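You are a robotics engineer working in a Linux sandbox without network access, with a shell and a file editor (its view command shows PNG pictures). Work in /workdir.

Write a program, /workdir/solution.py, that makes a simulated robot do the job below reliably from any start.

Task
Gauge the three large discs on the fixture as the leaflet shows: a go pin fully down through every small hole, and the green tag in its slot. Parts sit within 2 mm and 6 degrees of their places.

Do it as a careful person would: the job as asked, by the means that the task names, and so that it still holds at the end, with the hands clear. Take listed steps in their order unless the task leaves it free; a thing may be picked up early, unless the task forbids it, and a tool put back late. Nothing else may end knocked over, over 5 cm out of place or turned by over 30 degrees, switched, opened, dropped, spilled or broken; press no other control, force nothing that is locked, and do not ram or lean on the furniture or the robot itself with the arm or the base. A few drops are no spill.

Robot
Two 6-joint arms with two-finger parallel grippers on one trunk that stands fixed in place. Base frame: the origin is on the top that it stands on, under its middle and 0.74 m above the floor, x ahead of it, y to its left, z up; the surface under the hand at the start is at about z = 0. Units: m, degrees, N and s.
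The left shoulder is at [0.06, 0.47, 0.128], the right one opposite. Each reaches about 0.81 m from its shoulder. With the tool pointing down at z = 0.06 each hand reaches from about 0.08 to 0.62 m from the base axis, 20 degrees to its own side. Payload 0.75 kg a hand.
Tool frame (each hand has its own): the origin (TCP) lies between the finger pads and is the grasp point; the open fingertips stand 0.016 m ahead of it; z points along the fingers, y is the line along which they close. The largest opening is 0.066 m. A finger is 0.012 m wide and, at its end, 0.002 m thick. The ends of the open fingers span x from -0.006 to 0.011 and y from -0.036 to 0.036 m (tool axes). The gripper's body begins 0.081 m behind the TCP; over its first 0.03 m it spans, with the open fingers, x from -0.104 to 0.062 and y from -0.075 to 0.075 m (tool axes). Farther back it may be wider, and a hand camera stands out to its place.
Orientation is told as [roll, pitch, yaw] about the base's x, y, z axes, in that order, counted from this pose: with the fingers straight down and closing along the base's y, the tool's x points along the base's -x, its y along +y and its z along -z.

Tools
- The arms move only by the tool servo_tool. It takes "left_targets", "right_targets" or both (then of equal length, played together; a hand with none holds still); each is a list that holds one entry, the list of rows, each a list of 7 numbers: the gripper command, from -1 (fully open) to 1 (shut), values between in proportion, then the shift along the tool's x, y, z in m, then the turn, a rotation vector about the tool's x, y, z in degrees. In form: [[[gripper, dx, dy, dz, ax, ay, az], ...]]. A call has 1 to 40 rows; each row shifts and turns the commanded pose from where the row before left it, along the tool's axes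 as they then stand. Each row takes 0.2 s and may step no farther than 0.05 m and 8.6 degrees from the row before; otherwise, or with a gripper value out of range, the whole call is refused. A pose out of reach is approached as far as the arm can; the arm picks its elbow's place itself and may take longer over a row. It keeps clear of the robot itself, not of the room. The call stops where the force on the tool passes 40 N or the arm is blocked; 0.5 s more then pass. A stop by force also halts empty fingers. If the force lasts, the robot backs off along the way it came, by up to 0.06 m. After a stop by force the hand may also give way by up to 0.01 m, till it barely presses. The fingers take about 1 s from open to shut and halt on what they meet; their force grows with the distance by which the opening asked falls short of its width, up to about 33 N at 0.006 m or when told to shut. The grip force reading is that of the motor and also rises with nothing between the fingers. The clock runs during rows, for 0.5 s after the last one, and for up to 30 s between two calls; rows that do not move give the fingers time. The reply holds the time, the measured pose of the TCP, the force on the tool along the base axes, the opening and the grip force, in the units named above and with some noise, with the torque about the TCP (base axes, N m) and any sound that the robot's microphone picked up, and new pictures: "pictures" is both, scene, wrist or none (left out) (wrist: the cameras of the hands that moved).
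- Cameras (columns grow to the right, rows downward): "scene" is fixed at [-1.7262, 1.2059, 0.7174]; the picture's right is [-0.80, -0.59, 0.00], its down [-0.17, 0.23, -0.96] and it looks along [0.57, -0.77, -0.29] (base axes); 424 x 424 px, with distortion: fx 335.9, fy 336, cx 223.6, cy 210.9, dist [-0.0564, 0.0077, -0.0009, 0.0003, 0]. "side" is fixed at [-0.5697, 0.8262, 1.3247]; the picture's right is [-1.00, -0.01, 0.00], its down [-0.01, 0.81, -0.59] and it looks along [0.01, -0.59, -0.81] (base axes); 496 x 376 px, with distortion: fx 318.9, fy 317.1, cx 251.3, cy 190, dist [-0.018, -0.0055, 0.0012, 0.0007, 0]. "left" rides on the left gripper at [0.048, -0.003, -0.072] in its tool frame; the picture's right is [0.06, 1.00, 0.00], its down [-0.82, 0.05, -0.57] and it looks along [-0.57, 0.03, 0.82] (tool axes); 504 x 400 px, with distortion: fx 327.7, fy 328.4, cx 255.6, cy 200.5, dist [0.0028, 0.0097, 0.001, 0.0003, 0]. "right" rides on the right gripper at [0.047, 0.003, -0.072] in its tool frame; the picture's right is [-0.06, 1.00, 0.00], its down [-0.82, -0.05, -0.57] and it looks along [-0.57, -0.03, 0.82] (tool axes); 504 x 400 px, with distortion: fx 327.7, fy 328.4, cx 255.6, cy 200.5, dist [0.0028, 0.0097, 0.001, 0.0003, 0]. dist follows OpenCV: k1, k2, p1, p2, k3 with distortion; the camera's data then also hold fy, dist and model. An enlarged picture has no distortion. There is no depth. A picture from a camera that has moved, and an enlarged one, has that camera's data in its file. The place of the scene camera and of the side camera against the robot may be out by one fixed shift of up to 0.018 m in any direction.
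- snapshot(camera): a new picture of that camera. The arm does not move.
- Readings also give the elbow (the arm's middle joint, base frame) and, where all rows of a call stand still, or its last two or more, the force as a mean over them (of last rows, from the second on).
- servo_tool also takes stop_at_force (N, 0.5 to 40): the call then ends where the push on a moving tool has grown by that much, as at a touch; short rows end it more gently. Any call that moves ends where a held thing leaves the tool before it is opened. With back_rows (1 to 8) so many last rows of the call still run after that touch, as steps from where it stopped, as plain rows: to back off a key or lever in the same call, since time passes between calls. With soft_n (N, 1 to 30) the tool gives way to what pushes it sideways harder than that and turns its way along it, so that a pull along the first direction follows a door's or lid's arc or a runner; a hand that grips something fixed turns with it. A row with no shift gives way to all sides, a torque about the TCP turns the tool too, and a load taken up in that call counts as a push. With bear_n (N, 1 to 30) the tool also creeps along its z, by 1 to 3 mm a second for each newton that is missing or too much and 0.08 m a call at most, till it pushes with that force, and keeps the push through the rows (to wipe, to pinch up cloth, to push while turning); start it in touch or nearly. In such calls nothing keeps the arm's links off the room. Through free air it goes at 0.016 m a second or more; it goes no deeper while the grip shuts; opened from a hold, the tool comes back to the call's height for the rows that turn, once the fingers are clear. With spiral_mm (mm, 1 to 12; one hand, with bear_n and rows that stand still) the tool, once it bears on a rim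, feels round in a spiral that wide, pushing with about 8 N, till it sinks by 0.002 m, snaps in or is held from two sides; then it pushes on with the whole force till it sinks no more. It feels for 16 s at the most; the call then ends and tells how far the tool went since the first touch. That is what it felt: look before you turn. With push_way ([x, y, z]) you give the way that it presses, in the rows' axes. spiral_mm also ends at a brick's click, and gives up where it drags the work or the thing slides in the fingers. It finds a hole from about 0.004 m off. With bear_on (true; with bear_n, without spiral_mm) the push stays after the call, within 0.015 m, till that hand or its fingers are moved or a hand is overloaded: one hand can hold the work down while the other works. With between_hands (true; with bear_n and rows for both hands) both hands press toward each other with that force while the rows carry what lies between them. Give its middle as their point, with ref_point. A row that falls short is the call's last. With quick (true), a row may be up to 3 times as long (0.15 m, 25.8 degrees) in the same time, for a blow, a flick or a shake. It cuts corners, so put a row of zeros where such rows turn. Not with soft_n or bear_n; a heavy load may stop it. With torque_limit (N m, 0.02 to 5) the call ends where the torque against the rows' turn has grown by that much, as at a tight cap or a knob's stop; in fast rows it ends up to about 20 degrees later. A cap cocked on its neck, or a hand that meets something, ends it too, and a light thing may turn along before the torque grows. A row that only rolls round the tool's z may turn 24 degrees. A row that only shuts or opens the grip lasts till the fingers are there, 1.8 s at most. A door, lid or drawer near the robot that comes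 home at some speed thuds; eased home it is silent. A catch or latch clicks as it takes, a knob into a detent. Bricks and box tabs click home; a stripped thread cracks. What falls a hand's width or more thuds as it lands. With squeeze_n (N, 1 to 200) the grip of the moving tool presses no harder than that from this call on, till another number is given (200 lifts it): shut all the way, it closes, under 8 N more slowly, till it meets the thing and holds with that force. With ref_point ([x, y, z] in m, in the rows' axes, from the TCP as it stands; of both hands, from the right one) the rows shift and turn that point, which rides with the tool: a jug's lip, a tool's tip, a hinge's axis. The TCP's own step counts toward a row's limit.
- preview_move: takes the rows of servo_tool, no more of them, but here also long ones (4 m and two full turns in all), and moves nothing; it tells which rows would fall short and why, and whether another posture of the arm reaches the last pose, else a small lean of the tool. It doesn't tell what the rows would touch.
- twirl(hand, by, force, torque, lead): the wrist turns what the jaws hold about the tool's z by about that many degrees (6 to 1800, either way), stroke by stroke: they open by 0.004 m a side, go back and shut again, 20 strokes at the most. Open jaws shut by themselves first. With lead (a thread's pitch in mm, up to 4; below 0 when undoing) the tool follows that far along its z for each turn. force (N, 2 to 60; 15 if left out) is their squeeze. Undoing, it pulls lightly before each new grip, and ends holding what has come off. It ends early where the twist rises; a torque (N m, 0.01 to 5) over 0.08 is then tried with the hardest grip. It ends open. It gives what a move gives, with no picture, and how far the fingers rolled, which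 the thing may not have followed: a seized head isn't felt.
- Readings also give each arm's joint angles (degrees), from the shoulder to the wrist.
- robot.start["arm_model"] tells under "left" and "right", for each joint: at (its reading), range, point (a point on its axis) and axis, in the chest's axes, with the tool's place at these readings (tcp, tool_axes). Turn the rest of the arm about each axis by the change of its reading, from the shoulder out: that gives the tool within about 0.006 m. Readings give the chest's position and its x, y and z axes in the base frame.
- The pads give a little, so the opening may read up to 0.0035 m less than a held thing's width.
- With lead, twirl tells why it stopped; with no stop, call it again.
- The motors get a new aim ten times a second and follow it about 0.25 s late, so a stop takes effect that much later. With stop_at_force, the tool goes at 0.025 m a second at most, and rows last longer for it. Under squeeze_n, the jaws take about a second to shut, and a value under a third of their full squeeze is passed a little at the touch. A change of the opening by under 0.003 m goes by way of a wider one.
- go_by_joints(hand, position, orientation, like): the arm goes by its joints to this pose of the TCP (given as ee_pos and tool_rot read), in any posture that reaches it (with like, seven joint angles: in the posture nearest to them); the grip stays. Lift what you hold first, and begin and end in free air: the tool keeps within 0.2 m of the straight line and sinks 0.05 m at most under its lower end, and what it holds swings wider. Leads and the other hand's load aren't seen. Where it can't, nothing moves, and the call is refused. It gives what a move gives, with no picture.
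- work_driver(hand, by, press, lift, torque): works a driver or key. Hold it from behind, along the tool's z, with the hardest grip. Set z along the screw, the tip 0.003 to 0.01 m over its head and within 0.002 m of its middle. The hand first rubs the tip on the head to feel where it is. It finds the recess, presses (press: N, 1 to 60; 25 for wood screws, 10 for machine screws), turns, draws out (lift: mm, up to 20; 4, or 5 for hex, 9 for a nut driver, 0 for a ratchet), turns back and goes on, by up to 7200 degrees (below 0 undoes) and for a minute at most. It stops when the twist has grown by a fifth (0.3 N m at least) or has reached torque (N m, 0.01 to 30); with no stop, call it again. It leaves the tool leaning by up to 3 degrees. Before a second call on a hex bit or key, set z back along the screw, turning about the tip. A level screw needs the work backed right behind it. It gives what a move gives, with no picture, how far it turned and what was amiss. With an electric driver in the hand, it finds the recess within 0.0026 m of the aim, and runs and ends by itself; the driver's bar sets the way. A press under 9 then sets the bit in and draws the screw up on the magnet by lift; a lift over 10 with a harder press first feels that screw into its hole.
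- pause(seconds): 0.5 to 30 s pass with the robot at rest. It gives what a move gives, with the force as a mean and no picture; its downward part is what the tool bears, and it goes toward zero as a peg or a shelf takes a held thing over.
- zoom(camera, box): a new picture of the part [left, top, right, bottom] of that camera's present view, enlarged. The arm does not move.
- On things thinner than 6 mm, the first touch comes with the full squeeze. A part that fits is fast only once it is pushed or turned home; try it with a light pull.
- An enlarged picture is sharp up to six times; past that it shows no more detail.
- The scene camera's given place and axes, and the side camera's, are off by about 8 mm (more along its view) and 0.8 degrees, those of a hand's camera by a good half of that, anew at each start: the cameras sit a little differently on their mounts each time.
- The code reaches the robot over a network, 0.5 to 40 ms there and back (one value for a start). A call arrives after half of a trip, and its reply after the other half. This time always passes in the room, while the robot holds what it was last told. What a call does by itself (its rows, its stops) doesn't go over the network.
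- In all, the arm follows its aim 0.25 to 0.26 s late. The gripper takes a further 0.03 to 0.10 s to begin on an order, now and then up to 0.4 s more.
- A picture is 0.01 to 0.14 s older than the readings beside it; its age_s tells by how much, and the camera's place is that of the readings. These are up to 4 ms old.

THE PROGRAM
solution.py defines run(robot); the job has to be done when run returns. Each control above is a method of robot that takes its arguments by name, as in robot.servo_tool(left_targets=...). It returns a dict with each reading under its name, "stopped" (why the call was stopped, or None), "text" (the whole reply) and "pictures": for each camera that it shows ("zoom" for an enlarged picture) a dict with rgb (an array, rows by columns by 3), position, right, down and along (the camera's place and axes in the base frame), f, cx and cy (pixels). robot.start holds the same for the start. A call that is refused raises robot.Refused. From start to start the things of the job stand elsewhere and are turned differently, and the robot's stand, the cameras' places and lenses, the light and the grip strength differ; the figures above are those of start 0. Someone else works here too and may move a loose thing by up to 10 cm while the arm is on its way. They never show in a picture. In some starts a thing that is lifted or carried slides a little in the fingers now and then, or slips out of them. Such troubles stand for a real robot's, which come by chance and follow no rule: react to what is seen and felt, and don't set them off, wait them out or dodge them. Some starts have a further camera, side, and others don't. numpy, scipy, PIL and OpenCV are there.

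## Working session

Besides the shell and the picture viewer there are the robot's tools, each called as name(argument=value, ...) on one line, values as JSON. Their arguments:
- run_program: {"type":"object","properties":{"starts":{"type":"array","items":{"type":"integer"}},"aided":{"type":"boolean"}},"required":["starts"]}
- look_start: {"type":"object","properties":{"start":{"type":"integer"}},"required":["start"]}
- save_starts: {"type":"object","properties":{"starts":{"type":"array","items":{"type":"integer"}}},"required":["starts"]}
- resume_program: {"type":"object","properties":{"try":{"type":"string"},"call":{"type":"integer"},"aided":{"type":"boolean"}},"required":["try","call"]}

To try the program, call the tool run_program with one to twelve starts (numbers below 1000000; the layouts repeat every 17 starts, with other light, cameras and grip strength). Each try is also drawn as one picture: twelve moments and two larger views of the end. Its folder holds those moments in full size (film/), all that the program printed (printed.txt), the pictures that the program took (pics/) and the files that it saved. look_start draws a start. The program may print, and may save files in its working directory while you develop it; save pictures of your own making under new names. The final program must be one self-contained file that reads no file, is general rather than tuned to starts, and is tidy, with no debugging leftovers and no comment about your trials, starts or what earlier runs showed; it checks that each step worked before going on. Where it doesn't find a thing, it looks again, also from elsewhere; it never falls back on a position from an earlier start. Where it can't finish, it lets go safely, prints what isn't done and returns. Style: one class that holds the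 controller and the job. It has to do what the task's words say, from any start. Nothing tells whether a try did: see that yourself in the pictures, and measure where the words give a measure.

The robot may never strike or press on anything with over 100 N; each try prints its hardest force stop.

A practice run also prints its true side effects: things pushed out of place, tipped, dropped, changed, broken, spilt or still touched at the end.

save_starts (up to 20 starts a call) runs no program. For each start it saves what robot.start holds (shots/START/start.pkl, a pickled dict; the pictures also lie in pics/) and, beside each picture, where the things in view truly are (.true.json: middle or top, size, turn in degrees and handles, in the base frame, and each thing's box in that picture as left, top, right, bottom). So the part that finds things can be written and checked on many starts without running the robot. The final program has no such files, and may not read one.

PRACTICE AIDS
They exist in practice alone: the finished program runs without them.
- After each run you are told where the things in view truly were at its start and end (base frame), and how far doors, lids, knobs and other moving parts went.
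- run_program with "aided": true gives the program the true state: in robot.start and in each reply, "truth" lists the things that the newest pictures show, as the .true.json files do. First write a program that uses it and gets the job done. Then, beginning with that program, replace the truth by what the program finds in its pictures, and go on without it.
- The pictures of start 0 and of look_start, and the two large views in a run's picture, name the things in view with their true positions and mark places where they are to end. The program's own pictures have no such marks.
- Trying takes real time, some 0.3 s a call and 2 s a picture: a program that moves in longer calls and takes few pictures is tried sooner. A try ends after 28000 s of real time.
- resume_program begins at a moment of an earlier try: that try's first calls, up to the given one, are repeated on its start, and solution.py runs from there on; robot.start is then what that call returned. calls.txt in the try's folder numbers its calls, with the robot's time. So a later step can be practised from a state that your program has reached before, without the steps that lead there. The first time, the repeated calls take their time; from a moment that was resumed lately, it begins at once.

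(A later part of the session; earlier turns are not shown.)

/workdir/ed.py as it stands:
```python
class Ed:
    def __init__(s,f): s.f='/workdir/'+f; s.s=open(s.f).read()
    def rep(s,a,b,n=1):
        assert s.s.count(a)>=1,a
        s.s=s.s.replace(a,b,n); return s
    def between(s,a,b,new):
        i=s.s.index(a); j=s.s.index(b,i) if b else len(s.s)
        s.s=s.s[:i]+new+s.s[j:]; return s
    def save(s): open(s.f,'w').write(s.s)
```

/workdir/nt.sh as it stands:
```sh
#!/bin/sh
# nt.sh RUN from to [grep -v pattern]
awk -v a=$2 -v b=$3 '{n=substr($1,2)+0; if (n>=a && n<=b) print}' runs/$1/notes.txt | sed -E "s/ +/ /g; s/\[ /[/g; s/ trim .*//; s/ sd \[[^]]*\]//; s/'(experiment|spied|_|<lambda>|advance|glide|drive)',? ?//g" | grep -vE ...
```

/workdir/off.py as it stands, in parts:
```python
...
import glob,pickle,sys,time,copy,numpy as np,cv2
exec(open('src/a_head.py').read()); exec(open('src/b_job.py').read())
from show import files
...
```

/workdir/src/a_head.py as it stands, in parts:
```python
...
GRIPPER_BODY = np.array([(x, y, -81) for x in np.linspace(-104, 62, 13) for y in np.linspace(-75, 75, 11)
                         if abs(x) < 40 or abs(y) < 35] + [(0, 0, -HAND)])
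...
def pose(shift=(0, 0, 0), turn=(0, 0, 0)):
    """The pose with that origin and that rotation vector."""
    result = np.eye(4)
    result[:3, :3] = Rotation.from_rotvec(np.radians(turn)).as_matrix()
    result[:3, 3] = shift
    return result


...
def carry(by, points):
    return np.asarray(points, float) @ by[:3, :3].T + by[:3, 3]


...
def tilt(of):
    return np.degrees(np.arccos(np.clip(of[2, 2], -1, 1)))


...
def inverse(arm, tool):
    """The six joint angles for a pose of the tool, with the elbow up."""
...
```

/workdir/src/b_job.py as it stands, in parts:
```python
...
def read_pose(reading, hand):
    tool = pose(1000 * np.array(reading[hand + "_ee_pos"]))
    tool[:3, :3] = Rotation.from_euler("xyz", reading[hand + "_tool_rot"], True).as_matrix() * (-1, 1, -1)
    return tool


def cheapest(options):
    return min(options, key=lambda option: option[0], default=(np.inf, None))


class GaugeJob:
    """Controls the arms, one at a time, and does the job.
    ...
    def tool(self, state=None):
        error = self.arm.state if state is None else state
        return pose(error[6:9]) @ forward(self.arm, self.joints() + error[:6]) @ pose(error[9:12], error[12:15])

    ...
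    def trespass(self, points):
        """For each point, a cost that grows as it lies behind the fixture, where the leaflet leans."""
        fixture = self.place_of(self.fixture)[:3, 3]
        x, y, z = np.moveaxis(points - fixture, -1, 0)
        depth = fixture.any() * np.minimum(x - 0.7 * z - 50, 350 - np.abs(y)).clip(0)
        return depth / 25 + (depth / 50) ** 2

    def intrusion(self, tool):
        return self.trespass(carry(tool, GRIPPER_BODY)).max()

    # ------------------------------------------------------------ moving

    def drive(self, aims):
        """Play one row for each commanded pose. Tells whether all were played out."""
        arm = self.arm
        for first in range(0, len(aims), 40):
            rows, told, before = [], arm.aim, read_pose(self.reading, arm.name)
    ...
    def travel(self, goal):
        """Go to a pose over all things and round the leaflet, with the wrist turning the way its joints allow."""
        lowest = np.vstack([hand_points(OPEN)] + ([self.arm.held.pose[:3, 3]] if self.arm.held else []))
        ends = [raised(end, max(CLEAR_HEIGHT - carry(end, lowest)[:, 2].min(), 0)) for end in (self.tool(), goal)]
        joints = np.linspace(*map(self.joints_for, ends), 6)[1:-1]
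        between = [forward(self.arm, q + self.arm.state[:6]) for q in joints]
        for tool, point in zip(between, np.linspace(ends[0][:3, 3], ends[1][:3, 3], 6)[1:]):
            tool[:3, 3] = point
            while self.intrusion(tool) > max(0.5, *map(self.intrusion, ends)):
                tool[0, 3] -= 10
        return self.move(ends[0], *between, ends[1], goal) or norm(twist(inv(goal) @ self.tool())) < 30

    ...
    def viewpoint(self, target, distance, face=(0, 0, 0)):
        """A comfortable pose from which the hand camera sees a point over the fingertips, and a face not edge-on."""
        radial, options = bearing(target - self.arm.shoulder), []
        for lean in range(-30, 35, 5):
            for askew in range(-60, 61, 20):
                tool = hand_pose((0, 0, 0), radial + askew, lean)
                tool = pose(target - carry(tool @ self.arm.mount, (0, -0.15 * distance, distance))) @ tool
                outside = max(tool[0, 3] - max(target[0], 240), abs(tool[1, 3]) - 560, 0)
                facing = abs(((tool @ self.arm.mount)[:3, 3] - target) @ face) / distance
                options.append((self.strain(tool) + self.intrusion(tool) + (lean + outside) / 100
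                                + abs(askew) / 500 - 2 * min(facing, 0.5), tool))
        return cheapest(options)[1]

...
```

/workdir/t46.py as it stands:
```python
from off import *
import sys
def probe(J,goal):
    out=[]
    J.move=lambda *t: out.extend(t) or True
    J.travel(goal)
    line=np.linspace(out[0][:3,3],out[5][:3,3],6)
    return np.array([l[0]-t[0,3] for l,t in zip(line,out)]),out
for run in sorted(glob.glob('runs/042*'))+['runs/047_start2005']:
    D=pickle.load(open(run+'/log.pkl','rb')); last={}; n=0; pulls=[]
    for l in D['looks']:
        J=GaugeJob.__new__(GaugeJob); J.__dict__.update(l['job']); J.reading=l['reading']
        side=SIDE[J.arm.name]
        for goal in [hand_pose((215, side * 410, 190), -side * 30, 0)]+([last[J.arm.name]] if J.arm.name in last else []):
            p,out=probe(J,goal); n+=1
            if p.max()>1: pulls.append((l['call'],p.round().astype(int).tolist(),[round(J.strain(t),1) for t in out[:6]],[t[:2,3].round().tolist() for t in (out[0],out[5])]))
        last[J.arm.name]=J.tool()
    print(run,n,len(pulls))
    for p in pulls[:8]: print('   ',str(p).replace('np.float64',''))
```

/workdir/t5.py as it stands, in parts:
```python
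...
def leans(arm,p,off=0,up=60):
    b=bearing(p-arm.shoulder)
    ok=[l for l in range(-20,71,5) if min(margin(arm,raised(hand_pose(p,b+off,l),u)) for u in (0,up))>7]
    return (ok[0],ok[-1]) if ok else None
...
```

```bash
cd /workdir && W=170 ./nt.sh 048_start2005 305 350 "see |settle|stray 1 |measure"; W=120 ./nt.sh 048_start2005 492 512 "see |TEXT"; cat > t47.py <<'E'
from off import *
D=pickle.load(open('runs/048_start2005/log.pkl','rb'))
l=D['looks'][-1]; J=GaugeJob.__new__(GaugeJob); J.__dict__.update(l['job']); J.reading=l['reading']
for i,h in ((334,'right'),(335,'right'),(336,'right'),(337,'right'),(497,'right'),(507,'left')):
    d=D['log'][i]; t=read_pose(d,h); b=carry(t,GRIPPER_BODY); print(i,d[h+'_ee_pos'],d[h+'_tool_rot'],'intr',J.intrusion(t).round(1),b[np.argmax(J.trespass(b))], b[np.argmin(b[:,2])])
aim=D['log'][334]['aims']['right']
for k,row in enumerate(D['log'][335]['call'][1]['right_targets'][0]):
    aim=aim@pose(1000*np.array(row[1:4]),row[4:]); b=carry(aim,GRIPPER_BODY); print(k+1,aim[:3,3].round(),round(tilt(aim)),inverse(J.arms[1],aim).round(),b[np.argmin(b[:,2])].round(),round(J.intrusion(aim),1))
import collections
for run in sorted(glob.glob('runs/042*')+glob.glob('runs/043*')):
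    D=pickle.load(open(run+'/log.pkl','rb')); out=[]
    for l in D['looks']:
        st=D['log'][l['call']]['stack']
        if 'survey' in st or 'inspect' in st:
            J=GaugeJob.__new__(GaugeJob); J.__dict__.update(l['job']); J.reading=l['reading']
            c=J.intrusion(J.tool())
            if c>0.5: out.append((l['call'],'search' in st,round(float(c),1)))
    print(run,out[:10])
E
OMP_NUM_THREADS=1 python t47.py
```

```text
[306 p63] ease (-0.1 0.1 22.6 F3) (-0.9 -1.0 19.2 F4) (-0.6 -0.4 16.7 F4) (-1.1 -1.2 14.2 F4) (-0.4 -0.4 11.7 F4) (-0.2 -0.0 8.6 F4) (-0.2 -0.1 5.1 F4) (-0.0 0.4 1.4 F4) 
[307 p63] fingers 20.0 19.5 0.0
[310 p63] ease (0.0 0.0 -26.0 F4) (0.4 0.5 -14.9 F-7) (0.3 -0.4 -7.2 F-7) (0.3 0.8 0.3 F-6)
[312 p64] ===== pin 8 from rack t 1012.3
[312 p64] PLAN right pin cost 12.33 lean 70.0 heading 72.98 q [82. 11. 125. 6. 75. 5.] strain 0.0 gap -3.76
[328 p68] ease (-1.7 -0.9 33.6 F3) (-1.7 -1.9 30.3 F4) (-1.4 -1.1 25.3 F4) (-0.9 -0.1 20.8 F4) (0.1 0.2 16.6 F5) (0.3 0.5 11.6 F4) (0.4 0.6 7.0 F4) (0.5 0.5 3.9 F8) (0.5 
[329 p68] fingers 0 10.5 23.2
[334 p70] ease (-0.1 0.0 -13.0 F18) (-6.5 0.3 -9.2 F-7) (-5.9 -0.7 -2.3 F-6) (-3.5 0.1 0.8 F-6)
[334 p70] ===== pin 8 from right t 1039.5
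[334 p70] LAY pin 8 lean 66.25
[335 p70] LAY done False [34. 0. 27.] tilt 114 way -180
[335 p70] ===== pin 8 from right t 1050.4
[335 p70] LAY pin 8 lean 66.25
[342 p70] ease (-0.2 0.6 17.0 F2) (-1.2 0.4 13.0 F4) (-1.2 0.5 7.6 F4) (-0.2 0.3 3.2 F4) (1.0 0.5 -1.4 F3)
[343 p70] fingers 66.0 65.1 0.0
[347 p70] ease (0.0 0.0 -30.0 F6) (-0.4 2.3 -24.9 F-6) (-0.0 2.1 -17.3 F-7) (-0.5 1.9 -8.7 F-7) (0.3 1.2 -0.8 F-6)
[347 p70] LAY done True [205. -453. 5.] tilt 91 way 1
[347 p70] ===== pin 8 from None t 1069.6
[347 p70] SEARCH pin 8
[349 p71] stray 5312 0.74 [237. -453.8 4.2] tilt 99 way 0
[492 p137] stray none
[494 p138] stray 296 0.34 [396. 128.9 19.3] tilt 27 way -116
[496 p139] stray 4799 0.54 [471.7 118.5 24.3] tilt 24 way -62
[499 p141] stray none
[501 p142] stray none
[503 p143] stray none
[506 p144] stray 1887 0.66 [467.9 -91. 12.1] tilt 17 way 28
[509 p146] stray none
[511 p147] stray none
334 [0.0785, -0.2386, 0.044] [1.1, 21.3, 73.5] intr 0.0 [ 144.57 -126.65   81.14] [ 144.57 -126.65   81.14]
335 [0.3857, -0.4133, 0.0982] [-0.5, 39.9, -13.9] intr 0.9 [ 428.34 -345.87  181.86] [ 520.8  -415.1    93.43]
336 [0.2523, -0.4516, 0.022] [-0.3, 21.8, -1.4] intr 0.0 [ 378.24 -484.26   58.73] [ 379.59 -424.28   58.44]
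337 [0.2537, -0.4517, 0.0217] [-0.1, 21.8, -1.2] intr 0.0 [ 379.71 -484.2    58.33] [ 380.93 -424.22   58.24]
497 [0.3379, 0.1059, 0.1019] [2.1, -29.9, 14.8] intr 7.4 [395.    86.91 222.96] [255.87  50.15 140.21]
507 [0.3653, -0.0677, 0.1096] [-2.5, -32.1, -8.3] intr 9.0 [415.45 -41.16 232.31] [276.3  -20.86 144.1 ]
1 [  74. -237.   59.] 159 [ 82.   1. 126.   5.  74.   6.] [ 141. -126.   96.] 0.0
2 [  73. -239.   86.] 158 [ 83.  -2. 124.   5.  80.   7.] [ 139. -127.  120.] 0.0
3 [  97. -251.   86.] 157 [ 76.  -3. 125.   5.  80.   6.] [ 175. -146.  118.] 0.0
4 [ 121. -263.   85.] 156 [ 69.  -3. 126.   5.  81.   6.] [ 210. -166.  115.] 0.0
5 [ 145. -276.   85.] 155 [ 62.  -3. 126.   5.  82.   5.] [ 244. -188.  113.] 1.0
6 [ 135. -288.   85.] 154 [ 61.  -5. 129.   7.  82.   9.] [ 244. -211.  111.] 1.1
7 [ 126. -299.   86.] 153 [ 59.  -7. 132.   9.  82.  13.] [ 242. -234.  109.] 1.0
8 [ 116. -311.   86.] 151 [ 57. -10. 135.  11.  81.  16.] [ 239. -259.  106.] 1.0
9 [ 110. -323.   86.] 150 [ 54. -13. 138.  13.  82.  19.] [ 238. -284.  104.] 1.0
10 [ 103. -335.   86.] 149 [ 51. -15. 141.  15.  82.  21.] [ 235. -309.  102.] 0.9
11 [  97. -347.   86.] 148 [ 48. -18. 144.  16.  82.  23.] [ 231. -335.  100.] 0.8
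12 [ 128. -360.   85.] 147 [ 37. -16. 142.  14.  83.  19.] [ 262. -361.   96.] 2.2
13 [ 158. -373.   85.] 146 [ 27. -12. 139.  12.  84.  16.] [ 292. -388.   93.] 2.0
14 [ 188. -385.   84.] 145 [ 19.  -7. 135.  11.  85.  14.] [ 320. -413.   90.] 1.3
15 [ 223. -390.   83.] 145 [ 15.  -1. 129.  10.  86.  13.] [ 353. -424.   88.] 2.7
16 [ 257. -395.   81.] 144 [ 12.   4. 123.  10.  88.  12.] [ 386. -435.   86.] 2.2
17 [ 292. -400.   80.] 144 [  9.  10. 116.   9.  90.  13.] [ 419. -446.   83.] 1.9
18 [ 326. -406.   79.] 143 [  7.  15. 108.  10.  93.  13.] [ 452. -456.   81.] 1.5
19 [ 361. -411.   77.] 143 [  5.  21. 100.  10.  96.  14.] [ 484. -467.   79.] 1.1
20 [ 395. -416.   76.] 142 [  3.  27.  90.  11. 100.  16.] [ 531. -419.   76.] 0.7
21 [ 430. -421.   75.] 142 [  2.  33.  80.  11. 104.  18.] [ 565. -430.   74.] 0.4
22 [ 429. -421.   43.] 142 [ 2. 35. 82. 11. 99. 17.] [ 563. -430.   42.] 0.4
23 [ 427. -422.   11.] 142 [ 2. 38. 84. 11. 95. 16.] [ 562. -431.   10.] 0.3
24 [ 427. -422.   11.] 142 [ 2. 38. 84. 11. 95. 16.] [ 562. -431.   10.] 0.3
runs/042_start2000 []
runs/042_start2001 []
runs/042_start2002 []
runs/042_start2003 []
runs/042_start2004 []
runs/042_start2005 []
runs/042_start2006 []
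runs/042_start2007 []
runs/042_start2008 []
runs/042_start2009 []
runs/042_start2010 []
runs/042_start2011 []
runs/043_start2000 [(1168, True, 0.9)]
runs/043_start2002 []
runs/043_start2004 []
runs/043_start2006 []
runs/043_start2008 []
runs/043_start2010 []
```

```bash
cd /workdir && python - <<'E'
from ed import Ed
e=Ed('src/b_job.py')
e.rep('''        """For each point, a cost that grows as it lies behind the fixture, where the leaflet leans."""''',
'''        """For each point, a cost that grows as it lies behind the fixture, where the leaflet and the wall are."""''')
e.rep('''np.minimum(x - 0.7 * z - 50, 350 - np.abs(y)).clip(0)''','''np.maximum(np.minimum(x - 0.7 * z - 50, 350 - np.abs(y)), x - 290).clip(0)''')
e.rep('''        return self.trespass(carry(tool, GRIPPER_BODY)).max()
''','''        return self.trespass(carry(tool, GRIPPER_BODY)).max()

    def drawn_back(self, tool, limit):
        """The pose, brought so much nearer that it intrudes no more than that."""
        while self.intrusion(tool) > limit:
            tool = pose((-10, 0, 0)) @ tool
        return tool
''')
e.rep('''            while self.intrusion(tool) > max(0.5, *map(self.intrusion, ends)):
                tool[0, 3] -= 10
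''','''        between = [self.drawn_back(tool, max(map(self.intrusion, ends)) + 0.5) for tool in between]
''')
e.rep('''- 2 * min(facing, 0.5), tool))
        return cheapest(options)[1]''','''- 2 * min(facing, 0.5), tool))
        return self.drawn_back(cheapest(options)[1], 1.2)''')
e.save()
E
cat src/a_head.py src/b_job.py > solution.py && python -m py_compile solution.py && awk 'length>120' solution.py; python -m pyflakes solution.py 2>&1 | head; cp solution.py final_4.py; OMP_NUM_THREADS=1 python t46.py | tail -12; diff final_3.py final_4.py | grep '^>' | cut -c1-125
```

```text
python3.13: No module named pyflakes
runs/042_start2003 174 0
runs/042_start2004 172 0
runs/042_start2005 178 0
runs/042_start2006 178 0
runs/042_start2007 192 0
runs/042_start2008 176 0
runs/042_start2009 170 0
runs/042_start2010 184 0
runs/042_start2011 174 0
runs/047_start2005 156 2
    (371, [0, 20, 0, 0, 0, 0], [(0.0), (0.0), (0.0), (0.0), (0.0), (0.0)], [[287.0, -428.0], [192.0, -74.0]])
    (398, [0, 0, 50, 50, 0, 0], [(0.0), (0.0), (0.0), (0.0), (0.0), (0.0)], [[194.0, -129.0], [343.0, -430.0]])
> #   hold, shifts      the point pinched: a frame on the part, and steps from it along and across the hand's heading
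> #   headings, lean    the hand's ways to it, in that frame
> DISC = SimpleNamespace(
>     hold=pose((0, 0, 3)), shifts=[(0, 0)], headings=range(-180, 180, 10), lean=5,
>     width=2 * DISC_RADIUS, under=2.5, opening=62.0, release=56.0, clear=18.0,
>     period=120, depth=SPIGOT_TOP - NEST_TOP, play=2.0, swing=1.0, push=12.0, hunt=0.0, puts=10)
> PIN = SimpleNamespace(
>     hold=pose((0, 0, 36)), shifts=[(0, 0), (3.5, 0)], headings=range(-180, 180, 10), lean=25,
>     width=2 * HANDLE_RADIUS, under=5.5, opening=26.0, release=20.0, clear=32.0,
>     period=10, depth=SHANK_LENGTH, play=0.3, swing=1.0, push=9.0, hunt=0.0, puts=10)
> TAG = SimpleNamespace(
>     hold=pose((0, 0, 36)), shifts=[(-16, 0)], headings=(-90, 90), lean=20,
>     width=2 * TAG_HALF_THICK, under=28.0, opening=24.0, release=10.0, clear=36.0,
>     period=180, depth=SLOT_TOP - SLOT_FLOOR, play=0.03, swing=0.25, push=9.0, hunt=1.7, puts=24)
> FALLEN_PIN = SimpleNamespace(**dict(vars(PIN), shifts=[(0, 0), (0, -7), (0, 7)]))
> PIN_BY_ITS_ENDS = SimpleNamespace(**dict(
>     vars(PIN), hold=pose((0, 0, PIN_LENGTH / 2), (90, 0, 0)) @ pose(turn=(0, 90, 0)), shifts=[(0, 0), (-3, 0), (3, 0)],
>     headings=(0, 180), width=PIN_LENGTH, opening=OPEN, release=60.0, period=360, puts=0))
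> TAG_BY_ITS_EDGES = SimpleNamespace(**dict(
>     vars(TAG), shifts=[(0, 0)], headings=(0, 180), lean=25, width=2 * TAG_HALF_WIDTH, under=1.5,
>     opening=OPEN, release=60.0, clear=30.0, play=1.0, swing=1.0, push=8.0, hunt=0.8))
> STYLES = {"disc": DISC, "pin": PIN, "tag": TAG}
>             tries=0, puts=0, stalls=[], laid_at=[]))
>         """For each point, a cost that grows as it lies behind the fixture, where the leaflet and the wall are."""
>         depth = fixture.any() * np.maximum(np.minimum(x - 0.7 * z - 50, 350 - np.abs(y)), x - 290).clip(0)
>     def drawn_back(self, tool, limit):
>         """The pose, brought so much nearer that it intrudes no more than that."""
>         while self.intrusion(tool) > limit:
>             tool = pose((-10, 0, 0)) @ tool
>         return tool
> 
>         """Go to a pose over all things and round the leaflet, with the wrist turning the way its joints allow."""
>         between = [self.drawn_back(tool, max(map(self.intrusion, ends)) + 0.5) for tool in between]
>         return self.drawn_back(cheapest(options)[1], 1.2)
>         if fit.share <= (0.75 if part.kind == "tag" else 0.55):
>         """Note where a lost part lies, and which arm is to take it and how. One among the racked pins goes last."""
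>         styles = {"disc": [DISC], "pin": [FALLEN_PIN, PIN_BY_ITS_ENDS],
>                   "tag": [TAG_BY_ITS_EDGES if abs(at[2, 0]) > 0.5 else TAG]}[part.kind]
>         for self.arm, part.style in product(self.free_arms(), styles):
>             # The right arm has more room to lay a pin or the tag down for a new grip.
>             weight = 1.25 if part.kind != "disc" and self.arm.name == "left" else 1.0
>             options.append((weight * self.plan_grip(part)[0], (self.arm, part.style)))
>         self.arm, (part.arm, part.style) = looking, cheapest(options)[1]
>             part.astray, part.style, last.astray, last.style = False, last.style, True, part.style
>         for lean, heading, shift in product(leans, style.headings, np.array(style.shifts)):
>             grip = style.hold @ upright((0, 0), 0, heading) @ hand_pose((*shift, 0), 0, lean)
>             tool, off = source @ grip, norm(shift - style.shifts[0])
>                 yield grip, lean, off
>                     yield inv(source) @ raised(tool, too_deep), lean, off + too_deep
>                 part.pose = arm.gripped = pose(PINCH + off[:3], (0, off[4], 0)) @ inv(grip @ pose(PINCH))
>                 part.pose[1, 3] -= (part.pose @ style.hold)[1, 3]
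>         """Let go of the held part on a new, bare spot of the bench, turned so that a better grip is to be had."""
>                  + np.exp((150 - BENCH_GRID[..., 0]) / 30) + self.trespass(beyond)
>                  + sum(4 * np.exp(-norm(BENCH_GRID - spot, axis=2) / 60) for spot in part.laid_at))
>         part.laid_at.append(tool[:3, 3])
```

run_program(starts=[3000,3001,3002,3003,3004,3005,3006,3007,3008,3009,3010,3011])

```text
start 3000: the program ran to its end; ended at 680 s after 552 calls; force stops 0; side effects: none; picture: runs/049_start3000/film.png
truly, at the start (base frame, m): gauged tag middle [0.37, 0.332, 0.041], turned -73.0 degrees; large flange disc middle [0.275, 0.386, 0.027], turned -21.0 degrees; large flange disc middle [0.298, 0.309, 0.027], turned 42.0 degrees; go pin middle [0.223, -0.308, 0.03], turned -119.0 degrees; large flange disc middle [0.347, 0.407, 0.027], turned -65.0 degrees; go pin middle [0.289, -0.262, 0.03], turned -119.0 degrees; go pin middle [0.272, -0.294, 0.03], turned -119.0 degrees; go pin middle [0.254, -0.325, 0.03], turned -119.0 degrees; gauge fixture middle [0.308, 0.04, 0.02], turned -90.0 degrees; pin rack middle [0.24, -0.276, 0.009], turned -119.0 degrees; disc stand middle [0.321, 0.357, 0.016], turned -73.0 degrees; leaflet middle [0.607, -0.006, 0.133], turned -97.0 degrees
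truly, at the end (base frame, m): gauged tag middle [0.318, -0.073, 0.048], turned -90.0 degrees; large flange disc middle [0.308, 0.07, 0.035], turned -120.0 degrees; go pin middle [0.3, 0.004, 0.044], turned -50.0 degrees; large flange disc middle [0.308, -0.01, 0.035], turned 0.0 degrees; go pin middle [0.324, -0.01, 0.044], turned -30.0 degrees; large flange disc middle [0.308, 0.15, 0.035], turned -120.0 degrees; go pin middle [0.3, -0.023, 0.044], turned -130.0 degrees; go pin middle [0.3, 0.056, 0.044], turned -131.0 degrees; disc stand middle [0.32, 0.357, 0.016], turned -73.0 degrees; pin rack middle [0.241, -0.276, 0.009], turned -119.0 degrees; gearbox cover middle [0.283, 0.685, 0.008], turned -86.0 degrees; gauge fixture middle [0.308, 0.04, 0.02], turned -90.0 degrees
Done: three discs, nine pins and the tag are seated.

start 3001: the program ran to its end; ended at 609 s after 506 calls; force stops 0; side effects: none; picture: runs/049_start3001/film.png
truly, at the start (base frame, m): gauged tag middle [0.307, 0.261, 0.041], turned -104.0 degrees; go pin middle [0.196, -0.304, 0.03], turned -68.0 degrees; go pin middle [0.209, -0.337, 0.03], turned -68.0 degrees; go pin middle [0.223, -0.37, 0.03], turned -68.0 degrees; go pin middle [0.229, -0.29, 0.03], turned -68.0 degrees; go pin middle [0.243, -0.323, 0.03], turned -68.0 degrees; go pin middle [0.256, -0.357, 0.03], turned -68.0 degrees; large flange disc middle [0.325, 0.337, 0.027], turned -96.0 degrees; go pin middle [0.262, -0.276, 0.03], turned -68.0 degrees; go pin middle [0.276, -0.31, 0.03], turned -68.0 degrees; go pin middle [0.29, -0.343, 0.03], turned -68.0 degrees; gauge fixture middle [0.258, -0.01, 0.02], turned -90.0 degrees; leaflet middle [0.489, 0.099, 0.133], turned -93.0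 degrees; pin rack middle [0.243, -0.323, 0.009], turned -68.0 degrees; disc stand middle [0.277, 0.308, 0.016], turned -104.0 degrees
truly, at the end (base frame, m): gauged tag middle [0.268, -0.123, 0.048], turned -90.0 degrees; large flange disc middle [0.258, -0.06, 0.035], turned 0.0 degrees; large flange disc middle [0.258, 0.1, 0.035], turned -120.0 degrees; go pin middle [0.25, -0.073, 0.044], turned -70.0 degrees; go pin middle [0.274, -0.06, 0.044], turned -30.0 degrees; go pin middle [0.25, -0.046, 0.044], turned -40.0 degrees; pin rack middle [0.244, -0.325, 0.009], turned -68.0 degrees; disc stand middle [0.276, 0.307, 0.016], turned -104.0 degrees; gearbox cover middle [0.233, 0.635, 0.008], turned -86.0 degrees; leaflet middle [0.489, 0.099, 0.133], turned -93.0 degrees; ring gear middle [0.228, 0.78, 0.009], turned -84.0 degrees; ring gear middle [0.328, 0.78, 0.009], turned -98.0 degrees; gauge fixture middle [0.258, -0.01, 0.02], turned -90.0 degrees
Done: three discs, nine pins and the tag are seated.

start 3002: the program ran to its end; ended at 684 s after 567 calls; force stops 0; side effects: none; picture: runs/049_start3002/film.png
truly, at the start (base frame, m): gauged tag middle [0.251, 0.298, 0.041], turned -75.0 degrees; large flange disc middle [0.159, 0.355, 0.027], turned -23.0 degrees; large flange disc middle [0.179, 0.277, 0.027], turned 40.0 degrees; large flange disc middle [0.232, 0.374, 0.027], turned -67.0 degrees; leaflet middle [0.447, -0.054, 0.133], turned -80.0 degrees; gauge fixture middle [0.158, 0.04, 0.02], turned -90.0 degrees; pin rack middle [0.091, -0.257, 0.009], turned -106.0 degrees; disc stand middle [0.203, 0.325, 0.016], turned -75.0 degrees
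truly, at the end (base frame, m): gauged tag middle [0.168, -0.074, 0.048], turned -90.0 degrees; large flange disc middle [0.158, 0.07, 0.035], turned 0.0 degrees; go pin middle [0.15, -0.023, 0.044], turned -150.0 degrees; go pin middle [0.15, 0.057, 0.044], turned -79.0 degrees; large flange disc middle [0.158, -0.01, 0.035], turned 0.0 degrees; go pin middle [0.174, -0.01, 0.044], turned -111.0 degrees; go pin middle [0.174, 0.07, 0.044], turned -130.0 degrees; large flange disc middle [0.158, 0.15, 0.035], turned -120.0 degrees; go pin middle [0.15, 0.004, 0.044], turned -123.0 degrees; disc stand middle [0.203, 0.325, 0.016], turned -75.0 degrees; pin rack middle [0.092, -0.257, 0.009], turned -106.0 degrees; gearbox cover middle [0.133, 0.685, 0.008], turned -86.0 degrees; gauge fixture middle [0.158, 0.04, 0.02], turned -90.0 degrees; leaflet middle [0.447, -0.054, 0.133], turned -80.0 degrees
Done: three discs, nine pins and the tag are seated.

start 3003: the program ran to its end; ended at 571 s after 484 calls; force stops 0; side effects: none; picture: runs/049_start3003/film.png
truly, at the start (base frame, m): gauged tag middle [0.217, 0.283, 0.041], turned -92.0 degrees; leaflet middle [0.404, 0.073, 0.133], turned -91.0 degrees; gauge fixture middle [0.158, -0.01, 0.02], turned -90.0 degrees; disc stand middle [0.178, 0.322, 0.016], turned -92.0 degrees; pin rack middle [0.062, -0.271, 0.009], turned -91.0 degrees
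truly, at the end (base frame, m): gauged tag middle [0.168, -0.122, 0.048], turned -90.0 degrees; large flange disc middle [0.158, 0.02, 0.035], turned -120.0 degrees; go pin middle [0.174, -0.06, 0.044], turned -81.0 degrees; large flange disc middle [0.158, -0.06, 0.035], turned 0.0 degrees; go pin middle [0.15, -0.046, 0.044], turned -20.0 degrees; go pin middle [0.15, -0.073, 0.044], turned -69.0 degrees; go pin middle [0.15, 0.007, 0.044], turned -160.0 degrees; disc stand middle [0.178, 0.322, 0.016], turned -92.0 degrees; pin rack middle [0.064, -0.27, 0.009], turned -91.0 degrees; leaflet middle [0.404, 0.073, 0.133], turned -91.0 degrees; ring gear middle [0.228, 0.78, 0.009], turned -98.0 degrees; ring gear middle [0.128, 0.78, 0.009], turned -84.0 degrees; gauge fixture middle [0.158, -0.01, 0.02], turned -90.0 degrees
Done: three discs, nine pins and the tag are seated.

start 3004: the program ran to its end; ended at 654 s after 541 calls; force stops 0; side effects: none; picture: runs/049_start3004/film.png
truly, at the start (base frame, m): gauged tag middle [0.074, 0.2, 0.041], turned -123.0 degrees; go pin middle [0.092, -0.319, 0.03], turned -82.0 degrees; go pin middle [0.133, -0.349, 0.03], turned -82.0 degrees; pin rack middle [0.128, -0.314, 0.009], turned -82.0 degrees; gearbox cover middle [0.133, 0.585, 0.008], turned -86.0 degrees; ring gear middle [0.228, 0.73, 0.009], turned -98.0 degrees; gauge fixture middle [0.158, -0.06, 0.02], turned -90.0 degrees; ring gear middle [0.128, 0.73, 0.009], turned -84.0 degrees
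truly, at the end (base frame, m): gauged tag middle [0.169, -0.172, 0.048], turned -90.0 degrees; large flange disc middle [0.158, -0.03, 0.035], turned -120.0 degrees; go pin middle [0.15, -0.043, 0.044], turned -170.0 degrees; go pin middle [0.15, 0.036, 0.044], turned -90.0 degrees; large flange disc middle [0.158, -0.11, 0.035], turned 0.0 degrees; go pin middle [0.174, -0.11, 0.044], turned 21.0 degrees; go pin middle [0.174, 0.05, 0.044], turned -10.0 degrees; go pin middle [0.15, -0.123, 0.044], turned -120.0 degrees; go pin middle [0.15, -0.096, 0.044], turned -70.0 degrees; pin rack middle [0.128, -0.313, 0.009], turned -81.0 degrees; gearbox cover middle [0.133, 0.585, 0.008], turned -86.0 degrees; disc stand middle [0.062, 0.25, 0.016], turned -123.0 degrees; ring gear middle [0.228, 0.73, 0.009], turned -98.0 degrees; ring gear middle [0.128, 0.73, 0.009], turned -84.0 degrees; gauge fixture middle [0.158, -0.06, 0.02], turned -90.0 degrees; leaflet middle [0.414, 0.053, 0.133], turned -99.0 degrees
Done: three discs, nine pins and the tag are seated.

start 3005: the program ran to its end; ended at 652 s after 543 calls; force stops 1, the hardest at 40 N; side effects: none; picture: runs/049_start3005/film.png
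truly, at the start (base frame, m): gauged tag middle [0.23, 0.218, 0.041], turned -84.0 degrees; large flange disc middle [0.147, 0.287, 0.027], turned -32.0 degrees; large flange disc middle [0.156, 0.208, 0.027], turned 31.0 degrees; go pin middle [0.287, -0.325, 0.03], turned -94.0 degrees; go pin middle [0.285, -0.361, 0.03], turned -94.0 degrees; go pin middle [0.282, -0.397, 0.03], turned -94.0 degrees; large flange disc middle [0.222, 0.296, 0.027], turned -76.0 degrees; go pin middle [0.323, -0.328, 0.03], turned -94.0 degrees; go pin middle [0.321, -0.363, 0.03], turned -94.0 degrees; go pin middle [0.318, -0.399, 0.03], turned -94.0 degrees; gauge fixture middle [0.258, -0.06, 0.02], turned -90.0 degrees; leaflet middle [0.478, 0.038, 0.133], turned -102.0 degrees; pin rack middle [0.285, -0.361, 0.009], turned -94.0 degrees; disc stand middle [0.187, 0.251, 0.016], turned -84.0 degrees
truly, at the end (base frame, m): gauged tag middle [0.268, -0.172, 0.048], turned -90.0 degrees; large flange disc middle [0.258, -0.03, 0.035], turned 0.0 degrees; go pin middle [0.274, 0.05, 0.044], turned -24.0 degrees; go pin middle [0.25, 0.064, 0.044], turned -69.0 degrees; large flange disc middle [0.258, -0.109, 0.035], turned 0.0 degrees; go pin middle [0.25, -0.096, 0.044], turned -39.0 degrees; go pin middle [0.274, -0.03, 0.044], turned -23.0 degrees; large flange disc middle [0.258, 0.05, 0.035], turned -120.0 degrees; go pin middle [0.25, -0.123, 0.044], turned -92.0 degrees; go pin middle [0.274, -0.11, 0.044], turned -32.0 degrees; go pin middle [0.25, -0.044, 0.044], turned -90.0 degrees; pin rack middle [0.286, -0.359, 0.009], turned -94.0 degrees; disc stand middle [0.187, 0.251, 0.016], turned -84.0 degrees; gearbox cover middle [0.233, 0.585, 0.008], turned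 -86.0 degrees; thumb nut middle [0.328, 0.555, 0.008], turned -90.0 degrees; thumb nut middle [0.328, 0.62, 0.008], turned -90.0 degrees
Done: three discs, nine pins and the tag are seated.

start 3006: the program ran to its end; ended at 655 s after 527 calls; force stops 0; side effects: none; picture: runs/049_start3006/film.png
truly, at the start (base frame, m): gauged tag middle [0.256, 0.317, 0.041], turned -99.0 degrees; go pin middle [0.228, -0.212, 0.03], turned -95.0 degrees; go pin middle [0.225, -0.248, 0.03], turned -95.0 degrees; go pin middle [0.222, -0.284, 0.03], turned -95.0 degrees; large flange disc middle [0.181, 0.326, 0.027], turned 16.0 degrees; go pin middle [0.264, -0.215, 0.03], turned -95.0 degrees; go pin middle [0.261, -0.251, 0.03], turned -95.0 degrees; go pin middle [0.257, -0.287, 0.03], turned -95.0 degrees; large flange disc middle [0.268, 0.394, 0.027], turned -91.0 degrees; go pin middle [0.3, -0.219, 0.03], turned -95.0 degrees; go pin middle [0.297, -0.255, 0.03], turned -95.0 degrees; go pin middle [0.293, -0.29, 0.03], turned -95.0 degrees; leaflet middle [0.437, 0.062, 0.133], turned -88.0 degrees; pin rack middle [0.261, -0.251, 0.009], turned -95.0 degrees; gauge fixture middle [0.158, 0.04, 0.02], turned -90.0 degrees; disc stand middle [0.222, 0.36, 0.016], turned -99.0 degrees
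truly, at the end (base frame, m): gauged tag middle [0.168, -0.073, 0.048], turned -90.0 degrees; large flange disc middle [0.158, 0.07, 0.035], turned -120.0 degrees; go pin middle [0.15, 0.057, 0.044], turned -49.0 degrees; large flange disc middle [0.158, -0.01, 0.035], turned 0.0 degrees; go pin middle [0.174, -0.01, 0.044], turned -9.0 degrees; go pin middle [0.174, 0.07, 0.044], turned -10.0 degrees; large flange disc middle [0.158, 0.15, 0.035], turned -120.0 degrees; go pin middle [0.15, -0.023, 0.044], turned -99.0 degrees; go pin middle [0.15, 0.004, 0.044], turned -70.0 degrees; disc stand middle [0.221, 0.36, 0.016], turned -99.0 degrees; pin rack middle [0.262, -0.252, 0.009], turned -95.0 degrees; thumb nut middle [0.228, 0.655, 0.008], turned -90.0 degrees; gearbox cover middle [0.133, 0.685, 0.008], turned -86.0 degrees; thumb nut middle [0.228, 0.72, 0.008], turned -90.0 degrees; gauge fixture middle [0.158, 0.04, 0.02], turned -90.0 degrees; leaflet middle [0.437, 0.062, 0.133], turned -88.0 degrees
Done: three discs, nine pins and the tag are seated.

start 3007: the program ran to its end; ended at 659 s after 534 calls; force stops 0; side effects: none; picture: runs/049_start3007/film.png
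truly, at the start (base frame, m): gauged tag middle [0.232, 0.272, 0.041], turned -86.0 degrees; large flange disc middle [0.151, 0.345, 0.027], turned -34.0 degrees; large flange disc middle [0.157, 0.265, 0.027], turned 29.0 degrees; large flange disc middle [0.226, 0.35, 0.027], turned -78.0 degrees; leaflet middle [0.461, -0.047, 0.133], turned -80.0 degrees; gauge fixture middle [0.258, -0.01, 0.02], turned -90.0 degrees; pin rack middle [0.152, -0.237, 0.009], turned -92.0 degrees; disc stand middle [0.189, 0.307, 0.016], turned -86.0 degrees
truly, at the end (base frame, m): gauged tag middle [0.268, -0.123, 0.048], turned -90.0 degrees; go pin middle [0.25, -0.046, 0.044], turned -42.0 degrees; large flange disc middle [0.258, -0.06, 0.035], turned 0.0 degrees; go pin middle [0.274, -0.06, 0.044], turned 12.0 degrees; large flange disc middle [0.258, 0.1, 0.035], turned -120.0 degrees; go pin middle [0.25, -0.073, 0.044], turned -70.0 degrees; disc stand middle [0.189, 0.307, 0.016], turned -86.0 degrees; pin rack middle [0.153, -0.239, 0.009], turned -92.0 degrees; gearbox cover middle [0.233, 0.635, 0.008], turned -86.0 degrees; ring gear middle [0.228, 0.78, 0.009], turned -84.0 degrees; ring gear middle [0.328, 0.78, 0.009], turned -98.0 degrees; gauge fixture middle [0.258, -0.01, 0.02], turned -90.0 degrees
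Done: three discs, nine pins and the tag are seated.

start 3008: the program ran to its end; ended at 901 s after 721 calls; force stops 0; side effects: none; picture: runs/049_start3008/film.png
truly, at the start (base frame, m): gauged tag middle [0.111, 0.266, 0.041], turned -67.0 degrees; large flange disc middle [0.012, 0.309, 0.027], turned -15.0 degrees; go pin middle [0.057, -0.257, 0.03], turned -116.0 degrees; go pin middle [0.041, -0.289, 0.03], turned -116.0 degrees; large flange disc middle [0.043, 0.235, 0.027], turned 48.0 degrees; go pin middle [0.073, -0.305, 0.03], turned -116.0 degrees; go pin middle [0.105, -0.321, 0.03], turned -116.0 degrees; leaflet middle [0.396, -0.018, 0.133], turned -99.0 degrees; gauge fixture middle [0.108, -0.01, 0.02], turned -90.0 degrees; pin rack middle [0.089, -0.273, 0.009], turned -116.0 degrees; disc stand middle [0.059, 0.285, 0.016], turned -67.0 degrees
truly, at the end (base frame, m): gauged tag middle [0.118, -0.123, 0.048], turned -90.0 degrees; large flange disc middle [0.108, 0.02, 0.035], turned 0.0 degrees; go pin middle [0.1, -0.074, 0.044], turned -86.0 degrees; go pin middle [0.1, 0.007, 0.044], turned -14.0 degrees; go pin middle [0.1, 0.087, 0.044], turned -123.0 degrees; large flange disc middle [0.108, -0.06, 0.035], turned 120.0 degrees; go pin middle [0.124, -0.06, 0.044], turned -110.0 degrees; go pin middle [0.124, 0.1, 0.044], turned -100.0 degrees; go pin middle [0.1, -0.046, 0.044], turned -120.0 degrees; go pin middle [0.1, 0.114, 0.044], turned -94.0 degrees; pin rack middle [0.091, -0.27, 0.009], turned -115.0 degrees; disc stand middle [0.06, 0.285, 0.016], turned -67.0 degrees; gearbox cover middle [0.083, 0.635, 0.008], turned -86.0 degrees; ring gear middle [0.178, 0.78, 0.009], turned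 -98.0 degrees; ring gear middle [0.078, 0.78, 0.009], turned -84.0 degrees; leaflet middle [0.396, -0.018, 0.133], turned -99.0 degrees
Done: three discs, nine pins and the tag are seated.

start 3009: the program ran to its end; ended at 655 s after 533 calls; force stops 0; side effects: none; picture: runs/049_start3009/film.png
truly, at the start (base frame, m): gauged tag middle [0.199, 0.208, 0.041], turned -102.0 degrees; large flange disc middle [0.142, 0.3, 0.027], turned -50.0 degrees; go pin middle [0.218, -0.298, 0.03], turned -124.0 degrees; go pin middle [0.197, -0.328, 0.03], turned -124.0 degrees; go pin middle [0.177, -0.358, 0.03], turned -124.0 degrees; large flange disc middle [0.125, 0.221, 0.027], turned 13.0 degrees; go pin middle [0.247, -0.319, 0.03], turned -124.0 degrees; go pin middle [0.227, -0.348, 0.03], turned -124.0 degrees; go pin middle [0.207, -0.378, 0.03], turned -124.0 degrees; large flange disc middle [0.215, 0.284, 0.027], turned -94.0 degrees; go pin middle [0.277, -0.339, 0.03], turned -124.0 degrees; go pin middle [0.257, -0.369, 0.03], turned -124.0 degrees; go pin middle [0.236, -0.399, 0.03], turned -124.0 degrees; gauge fixture middle [0.208, -0.06, 0.02], turned -90.0 degrees; pin rack middle [0.227, -0.348, 0.009], turned -124.0 degrees; leaflet middle [0.463, -0.185, 0.133], turned -92.0 degrees
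truly, at the end (base frame, m): gauged tag middle [0.218, -0.174, 0.048], turned -90.0 degrees; large flange disc middle [0.208, -0.03, 0.035], turned -120.0 degrees; go pin middle [0.2, -0.096, 0.044], turned -40.0 degrees; go pin middle [0.2, -0.016, 0.044], turned -10.0 degrees; go pin middle [0.2, 0.064, 0.044], turned -69.0 degrees; large flange disc middle [0.208, -0.11, 0.035], turned 0.0 degrees; go pin middle [0.224, -0.11, 0.044], turned -23.0 degrees; go pin middle [0.224, -0.03, 0.044], turned -40.0 degrees; go pin middle [0.224, 0.05, 0.044], turned -40.0 degrees; large flange disc middle [0.208, 0.05, 0.035], turned -120.0 degrees; go pin middle [0.2, -0.123, 0.044], turned -122.0 degrees; go pin middle [0.2, -0.044, 0.044], turned -129.0 degrees; go pin middle [0.2, 0.036, 0.044], turned -150.0 degrees; pin rack middle [0.227, -0.349, 0.009], turned -125.0 degrees; disc stand middle [0.168, 0.253, 0.016], turned -102.0 degrees; gearbox cover middle [0.183, 0.585, 0.008], turned -86.0 degrees
Done: three discs, nine pins and the tag are seated.

start 3010: the program ran to its end; ended at 617 s after 511 calls; force stops 0; side effects: none; picture: runs/049_start3010/film.png
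truly, at the start (base frame, m): gauged tag middle [0.31, 0.251, 0.041], turned -76.0 degrees; large flange disc middle [0.219, 0.308, 0.027], turned -24.0 degrees; go pin middle [0.248, -0.256, 0.03], turned -68.0 degrees; go pin middle [0.261, -0.289, 0.03], turned -68.0 degrees; go pin middle [0.275, -0.322, 0.03], turned -68.0 degrees; large flange disc middle [0.238, 0.231, 0.027], turned 39.0 degrees; go pin middle [0.282, -0.242, 0.03], turned -68.0 degrees; go pin middle [0.295, -0.276, 0.03], turned -68.0 degrees; go pin middle [0.308, -0.309, 0.03], turned -68.0 degrees; large flange disc middle [0.291, 0.327, 0.027], turned -68.0 degrees; go pin middle [0.315, -0.229, 0.03], turned -68.0 degrees; go pin middle [0.328, -0.263, 0.03], turned -68.0 degrees; go pin middle [0.342, -0.296, 0.03], turned -68.0 degrees; leaflet middle [0.513, -0.001, 0.133], turned -95.0 degrees; gauge fixture middle [0.258, -0.01, 0.02], turned -90.0 degrees; pin rack middle [0.295, -0.276, 0.009], turned -68.0 degrees
truly, at the end (base frame, m): gauged tag middle [0.268, -0.123, 0.048], turned -90.0 degrees; large flange disc middle [0.258, 0.02, 0.035], turned 0.0 degrees; large flange disc middle [0.258, -0.06, 0.035], turned -1.0 degrees; large flange disc middle [0.258, 0.1, 0.035], turned -120.0 degrees; go pin middle [0.25, -0.073, 0.044], turned -61.0 degrees; go pin middle [0.274, -0.06, 0.044], turned -18.0 degrees; go pin middle [0.25, -0.046, 0.044], turned -38.0 degrees; disc stand middle [0.262, 0.277, 0.016], turned -76.0 degrees; pin rack middle [0.294, -0.275, 0.009], turned -68.0 degrees; thumb nut middle [0.328, 0.605, 0.008], turned -90.0 degrees; gearbox cover middle [0.233, 0.635, 0.008], turned -86.0 degrees; thumb nut middle [0.328, 0.67, 0.008], turned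 -90.0 degrees; ring gear middle [0.228, 0.78, 0.009], turned -84.0 degrees; ring gear middle [0.328, 0.78, 0.009], turned -98.0 degrees; gauge fixture middle [0.258, -0.01, 0.02], turned -90.0 degrees
Done: three discs, nine pins and the tag are seated.

start 3011: the program ran to its end; ended at 653 s after 539 calls; force stops 0; side effects: none; picture: runs/049_start3011/film.png
truly, at the start (base frame, m): gauged tag middle [0.338, 0.274, 0.041], turned -80.0 degrees; large flange disc middle [0.25, 0.338, 0.027], turned -28.0 degrees; large flange disc middle [0.264, 0.259, 0.027], turned 35.0 degrees; large flange disc middle [0.324, 0.351, 0.027], turned -72.0 degrees; gauge fixture middle [0.308, -0.01, 0.02], turned -90.0 degrees; leaflet middle [0.564, 0.083, 0.133], turned -92.0 degrees; disc stand middle [0.292, 0.305, 0.016], turned -80.0 degrees; pin rack middle [0.206, -0.269, 0.009], turned -98.0 degrees
truly, at the end (base frame, m): gauged tag middle [0.318, -0.123, 0.048], turned -90.0 degrees; large flange disc middle [0.308, 0.02, 0.035], turned -120.0 degrees; go pin middle [0.3, -0.046, 0.044], turned -32.0 degrees; large flange disc middle [0.308, -0.06, 0.035], turned 0.0 degrees; go pin middle [0.324, -0.06, 0.044], turned 1.0 degrees; large flange disc middle [0.308, 0.1, 0.035], turned -121.0 degrees; go pin middle [0.3, -0.074, 0.044], turned -110.0 degrees; go pin middle [0.3, 0.007, 0.044], turned -120.0 degrees; disc stand middle [0.292, 0.305, 0.016], turned -80.0 degrees; pin rack middle [0.206, -0.269, 0.009], turned -98.0 degrees; gearbox cover middle [0.283, 0.635, 0.008], turned -86.0 degrees; thumb nut middle [0.378, 0.605, 0.008], turned -90.0 degrees; thumb nut middle [0.378, 0.67, 0.008], turned -90.0 degrees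; ring gear middle [0.278, 0.78, 0.009], turned -84.0 degrees; ring gear middle [0.378, 0.78, 0.009], turned -98.0 degrees; gauge fixture middle [0.308, -0.01, 0.02], turned -90.0 degrees
Done: three discs, nine pins and the tag are seated.
```

```bash
cd /workdir && cmp solution.py final_4.py && echo same && ls runs | tail -15 && ls runs/049_start3005 && cat runs/049_start3005/printed.txt | tail -20 && echo ---- && cat runs/049_start3008/printed.txt | tail -20 && head -5 runs/049_start3005/calls.txt && wc -l solution.py
```

```text
same
047_start2010
047_start2011
048_start2005
049_start3000
049_start3001
049_start3002
049_start3003
049_start3004
049_start3005
049_start3006
049_start3007
049_start3008
049_start3009
049_start3010
049_start3011
calls.txt
film
film.png
pics
printed.txt
solution.py
Done: three discs, nine pins and the tag are seated.
----
Done: three discs, nine pins and the tag are seated.
1 4.3 s servo_tool
2 4.3 s snapshot
3 6.8 s servo_tool
4 10.0 s servo_tool
5 10.0 s snapshot
1444 solution.py
```

```bash
cd /workdir && cat mont.py; ls runs/049_start3000/film runs/049_start3000/pics | head -40; ls runs/049_start3000/pics | tail -8; grep -n -i "stop\b\|stopped\|force" runs/049_start3005/calls.txt | head -20
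```

```text
import sys, cv2, numpy as np, os
def mont(ims, cols=3, size=(504,400), names=None):
    out=[]
    for i,im in enumerate(ims):
        s=min(size[0]/im.shape[1], size[1]/im.shape[0])
        if abs(s-1)>0.02: im=cv2.resize(im,None,fx=s,fy=s,interpolation=cv2.INTER_AREA if s<1 else cv2.INTER_CUBIC)
        c=np.zeros((size[1],size[0],3),np.uint8); im=im[:size[1],:size[0]]; c[:im.shape[0],:im.shape[1]]=im
        if names: cv2.putText(c,names[i],(4,16),0,0.55,(0,255,255),1,cv2.LINE_AA)
        out.append(c)
    while len(out)%cols: out.append(np.zeros_like(out[0]))
    return np.vstack([np.hstack(out[i:i+cols]) for i in range(0,len(out),cols)])
if __name__=='__main__':
    fs=sys.argv[3:]
    cv2.imwrite(sys.argv[1], mont([cv2.imread(f) for f in fs], int(sys.argv[2]), names=[os.path.basename(f) for f in fs]))
runs/049_start3000/film:
00_0s.png
01_26s.png
02_63s.png
03_86s.png
04_122s.png
05_158s.png
06_225s.png
07_282s.png
08_394s.png
09_487s.png
10_633s.png
11_680s.png

runs/049_start3000/pics:
000_left.json
000_left.png
000_right.json
000_right.png
000_scene.json
000_scene.png
000_side.json
000_side.png
002_left.json
002_left.png
006_right.json
006_right.png
009_right.json
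009_right.png
011_right.json
011_right.png
014_right.json
014_right.png
016_right.json
016_right.png
020_left.json
020_left.png
023_left.json
023_left.png
025_left.json
582_left.json
582_left.png
583_zoom.json
583_zoom.png
599_left.json
599_left.png
600_zoom.json
600_zoom.png
```

```bash
cd /workdir && for s in 3000 3001 3002 3003 3004 3005 3006 3007 3008 3009 3010 3011; do echo $s $(wc -l < runs/049_start$s/calls.txt) $(tail -1 runs/049_start$s/calls.txt) $(ls runs/049_start$s/pics/*.png | tail -5 | xargs -n1 basename); done; awk '{print $4,$5,$6,$7,$8}' runs/049_start3005/calls.txt | sort | uniq -c
```

```text
3000 552 552 679.5 s servo_tool 580_zoom.png 582_left.png 583_zoom.png 599_left.png 600_zoom.png
3001 506 506 608.5 s servo_tool 526_zoom.png 530_left.png 531_zoom.png 550_left.png 551_zoom.png
3002 567 567 683.7 s servo_tool 593_zoom.png 597_left.png 598_zoom.png 613_left.png 614_zoom.png
3003 484 484 571.0 s servo_tool 506_zoom.png 510_left.png 511_zoom.png 527_left.png 528_zoom.png
3004 541 541 654.3 s servo_tool 562_zoom.png 566_left.png 567_zoom.png 587_left.png 588_zoom.png
3005 543 543 652.0 s servo_tool 567_zoom.png 571_left.png 572_zoom.png 588_left.png 589_zoom.png
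3006 527 527 655.2 s servo_tool 550_zoom.png 556_left.png 557_zoom.png 573_left.png 574_zoom.png
3007 534 534 659.3 s servo_tool 557_zoom.png 563_left.png 564_zoom.png 580_left.png 581_zoom.png
3008 721 721 900.8 s servo_tool 747_zoom.png 751_left.png 752_zoom.png 773_left.png 774_zoom.png
3009 533 533 655.2 s servo_tool 550_zoom.png 553_left.png 554_zoom.png 578_left.png 579_zoom.png
3010 511 511 617.3 s servo_tool 531_zoom.png 535_left.png 536_zoom.png 556_left.png 557_zoom.png
3011 539 539 652.9 s servo_tool 559_zoom.png 562_left.png 563_zoom.png 585_left.png 586_zoom.png
    411 servo_tool    
     98 snapshot    
     34 zoom    
```

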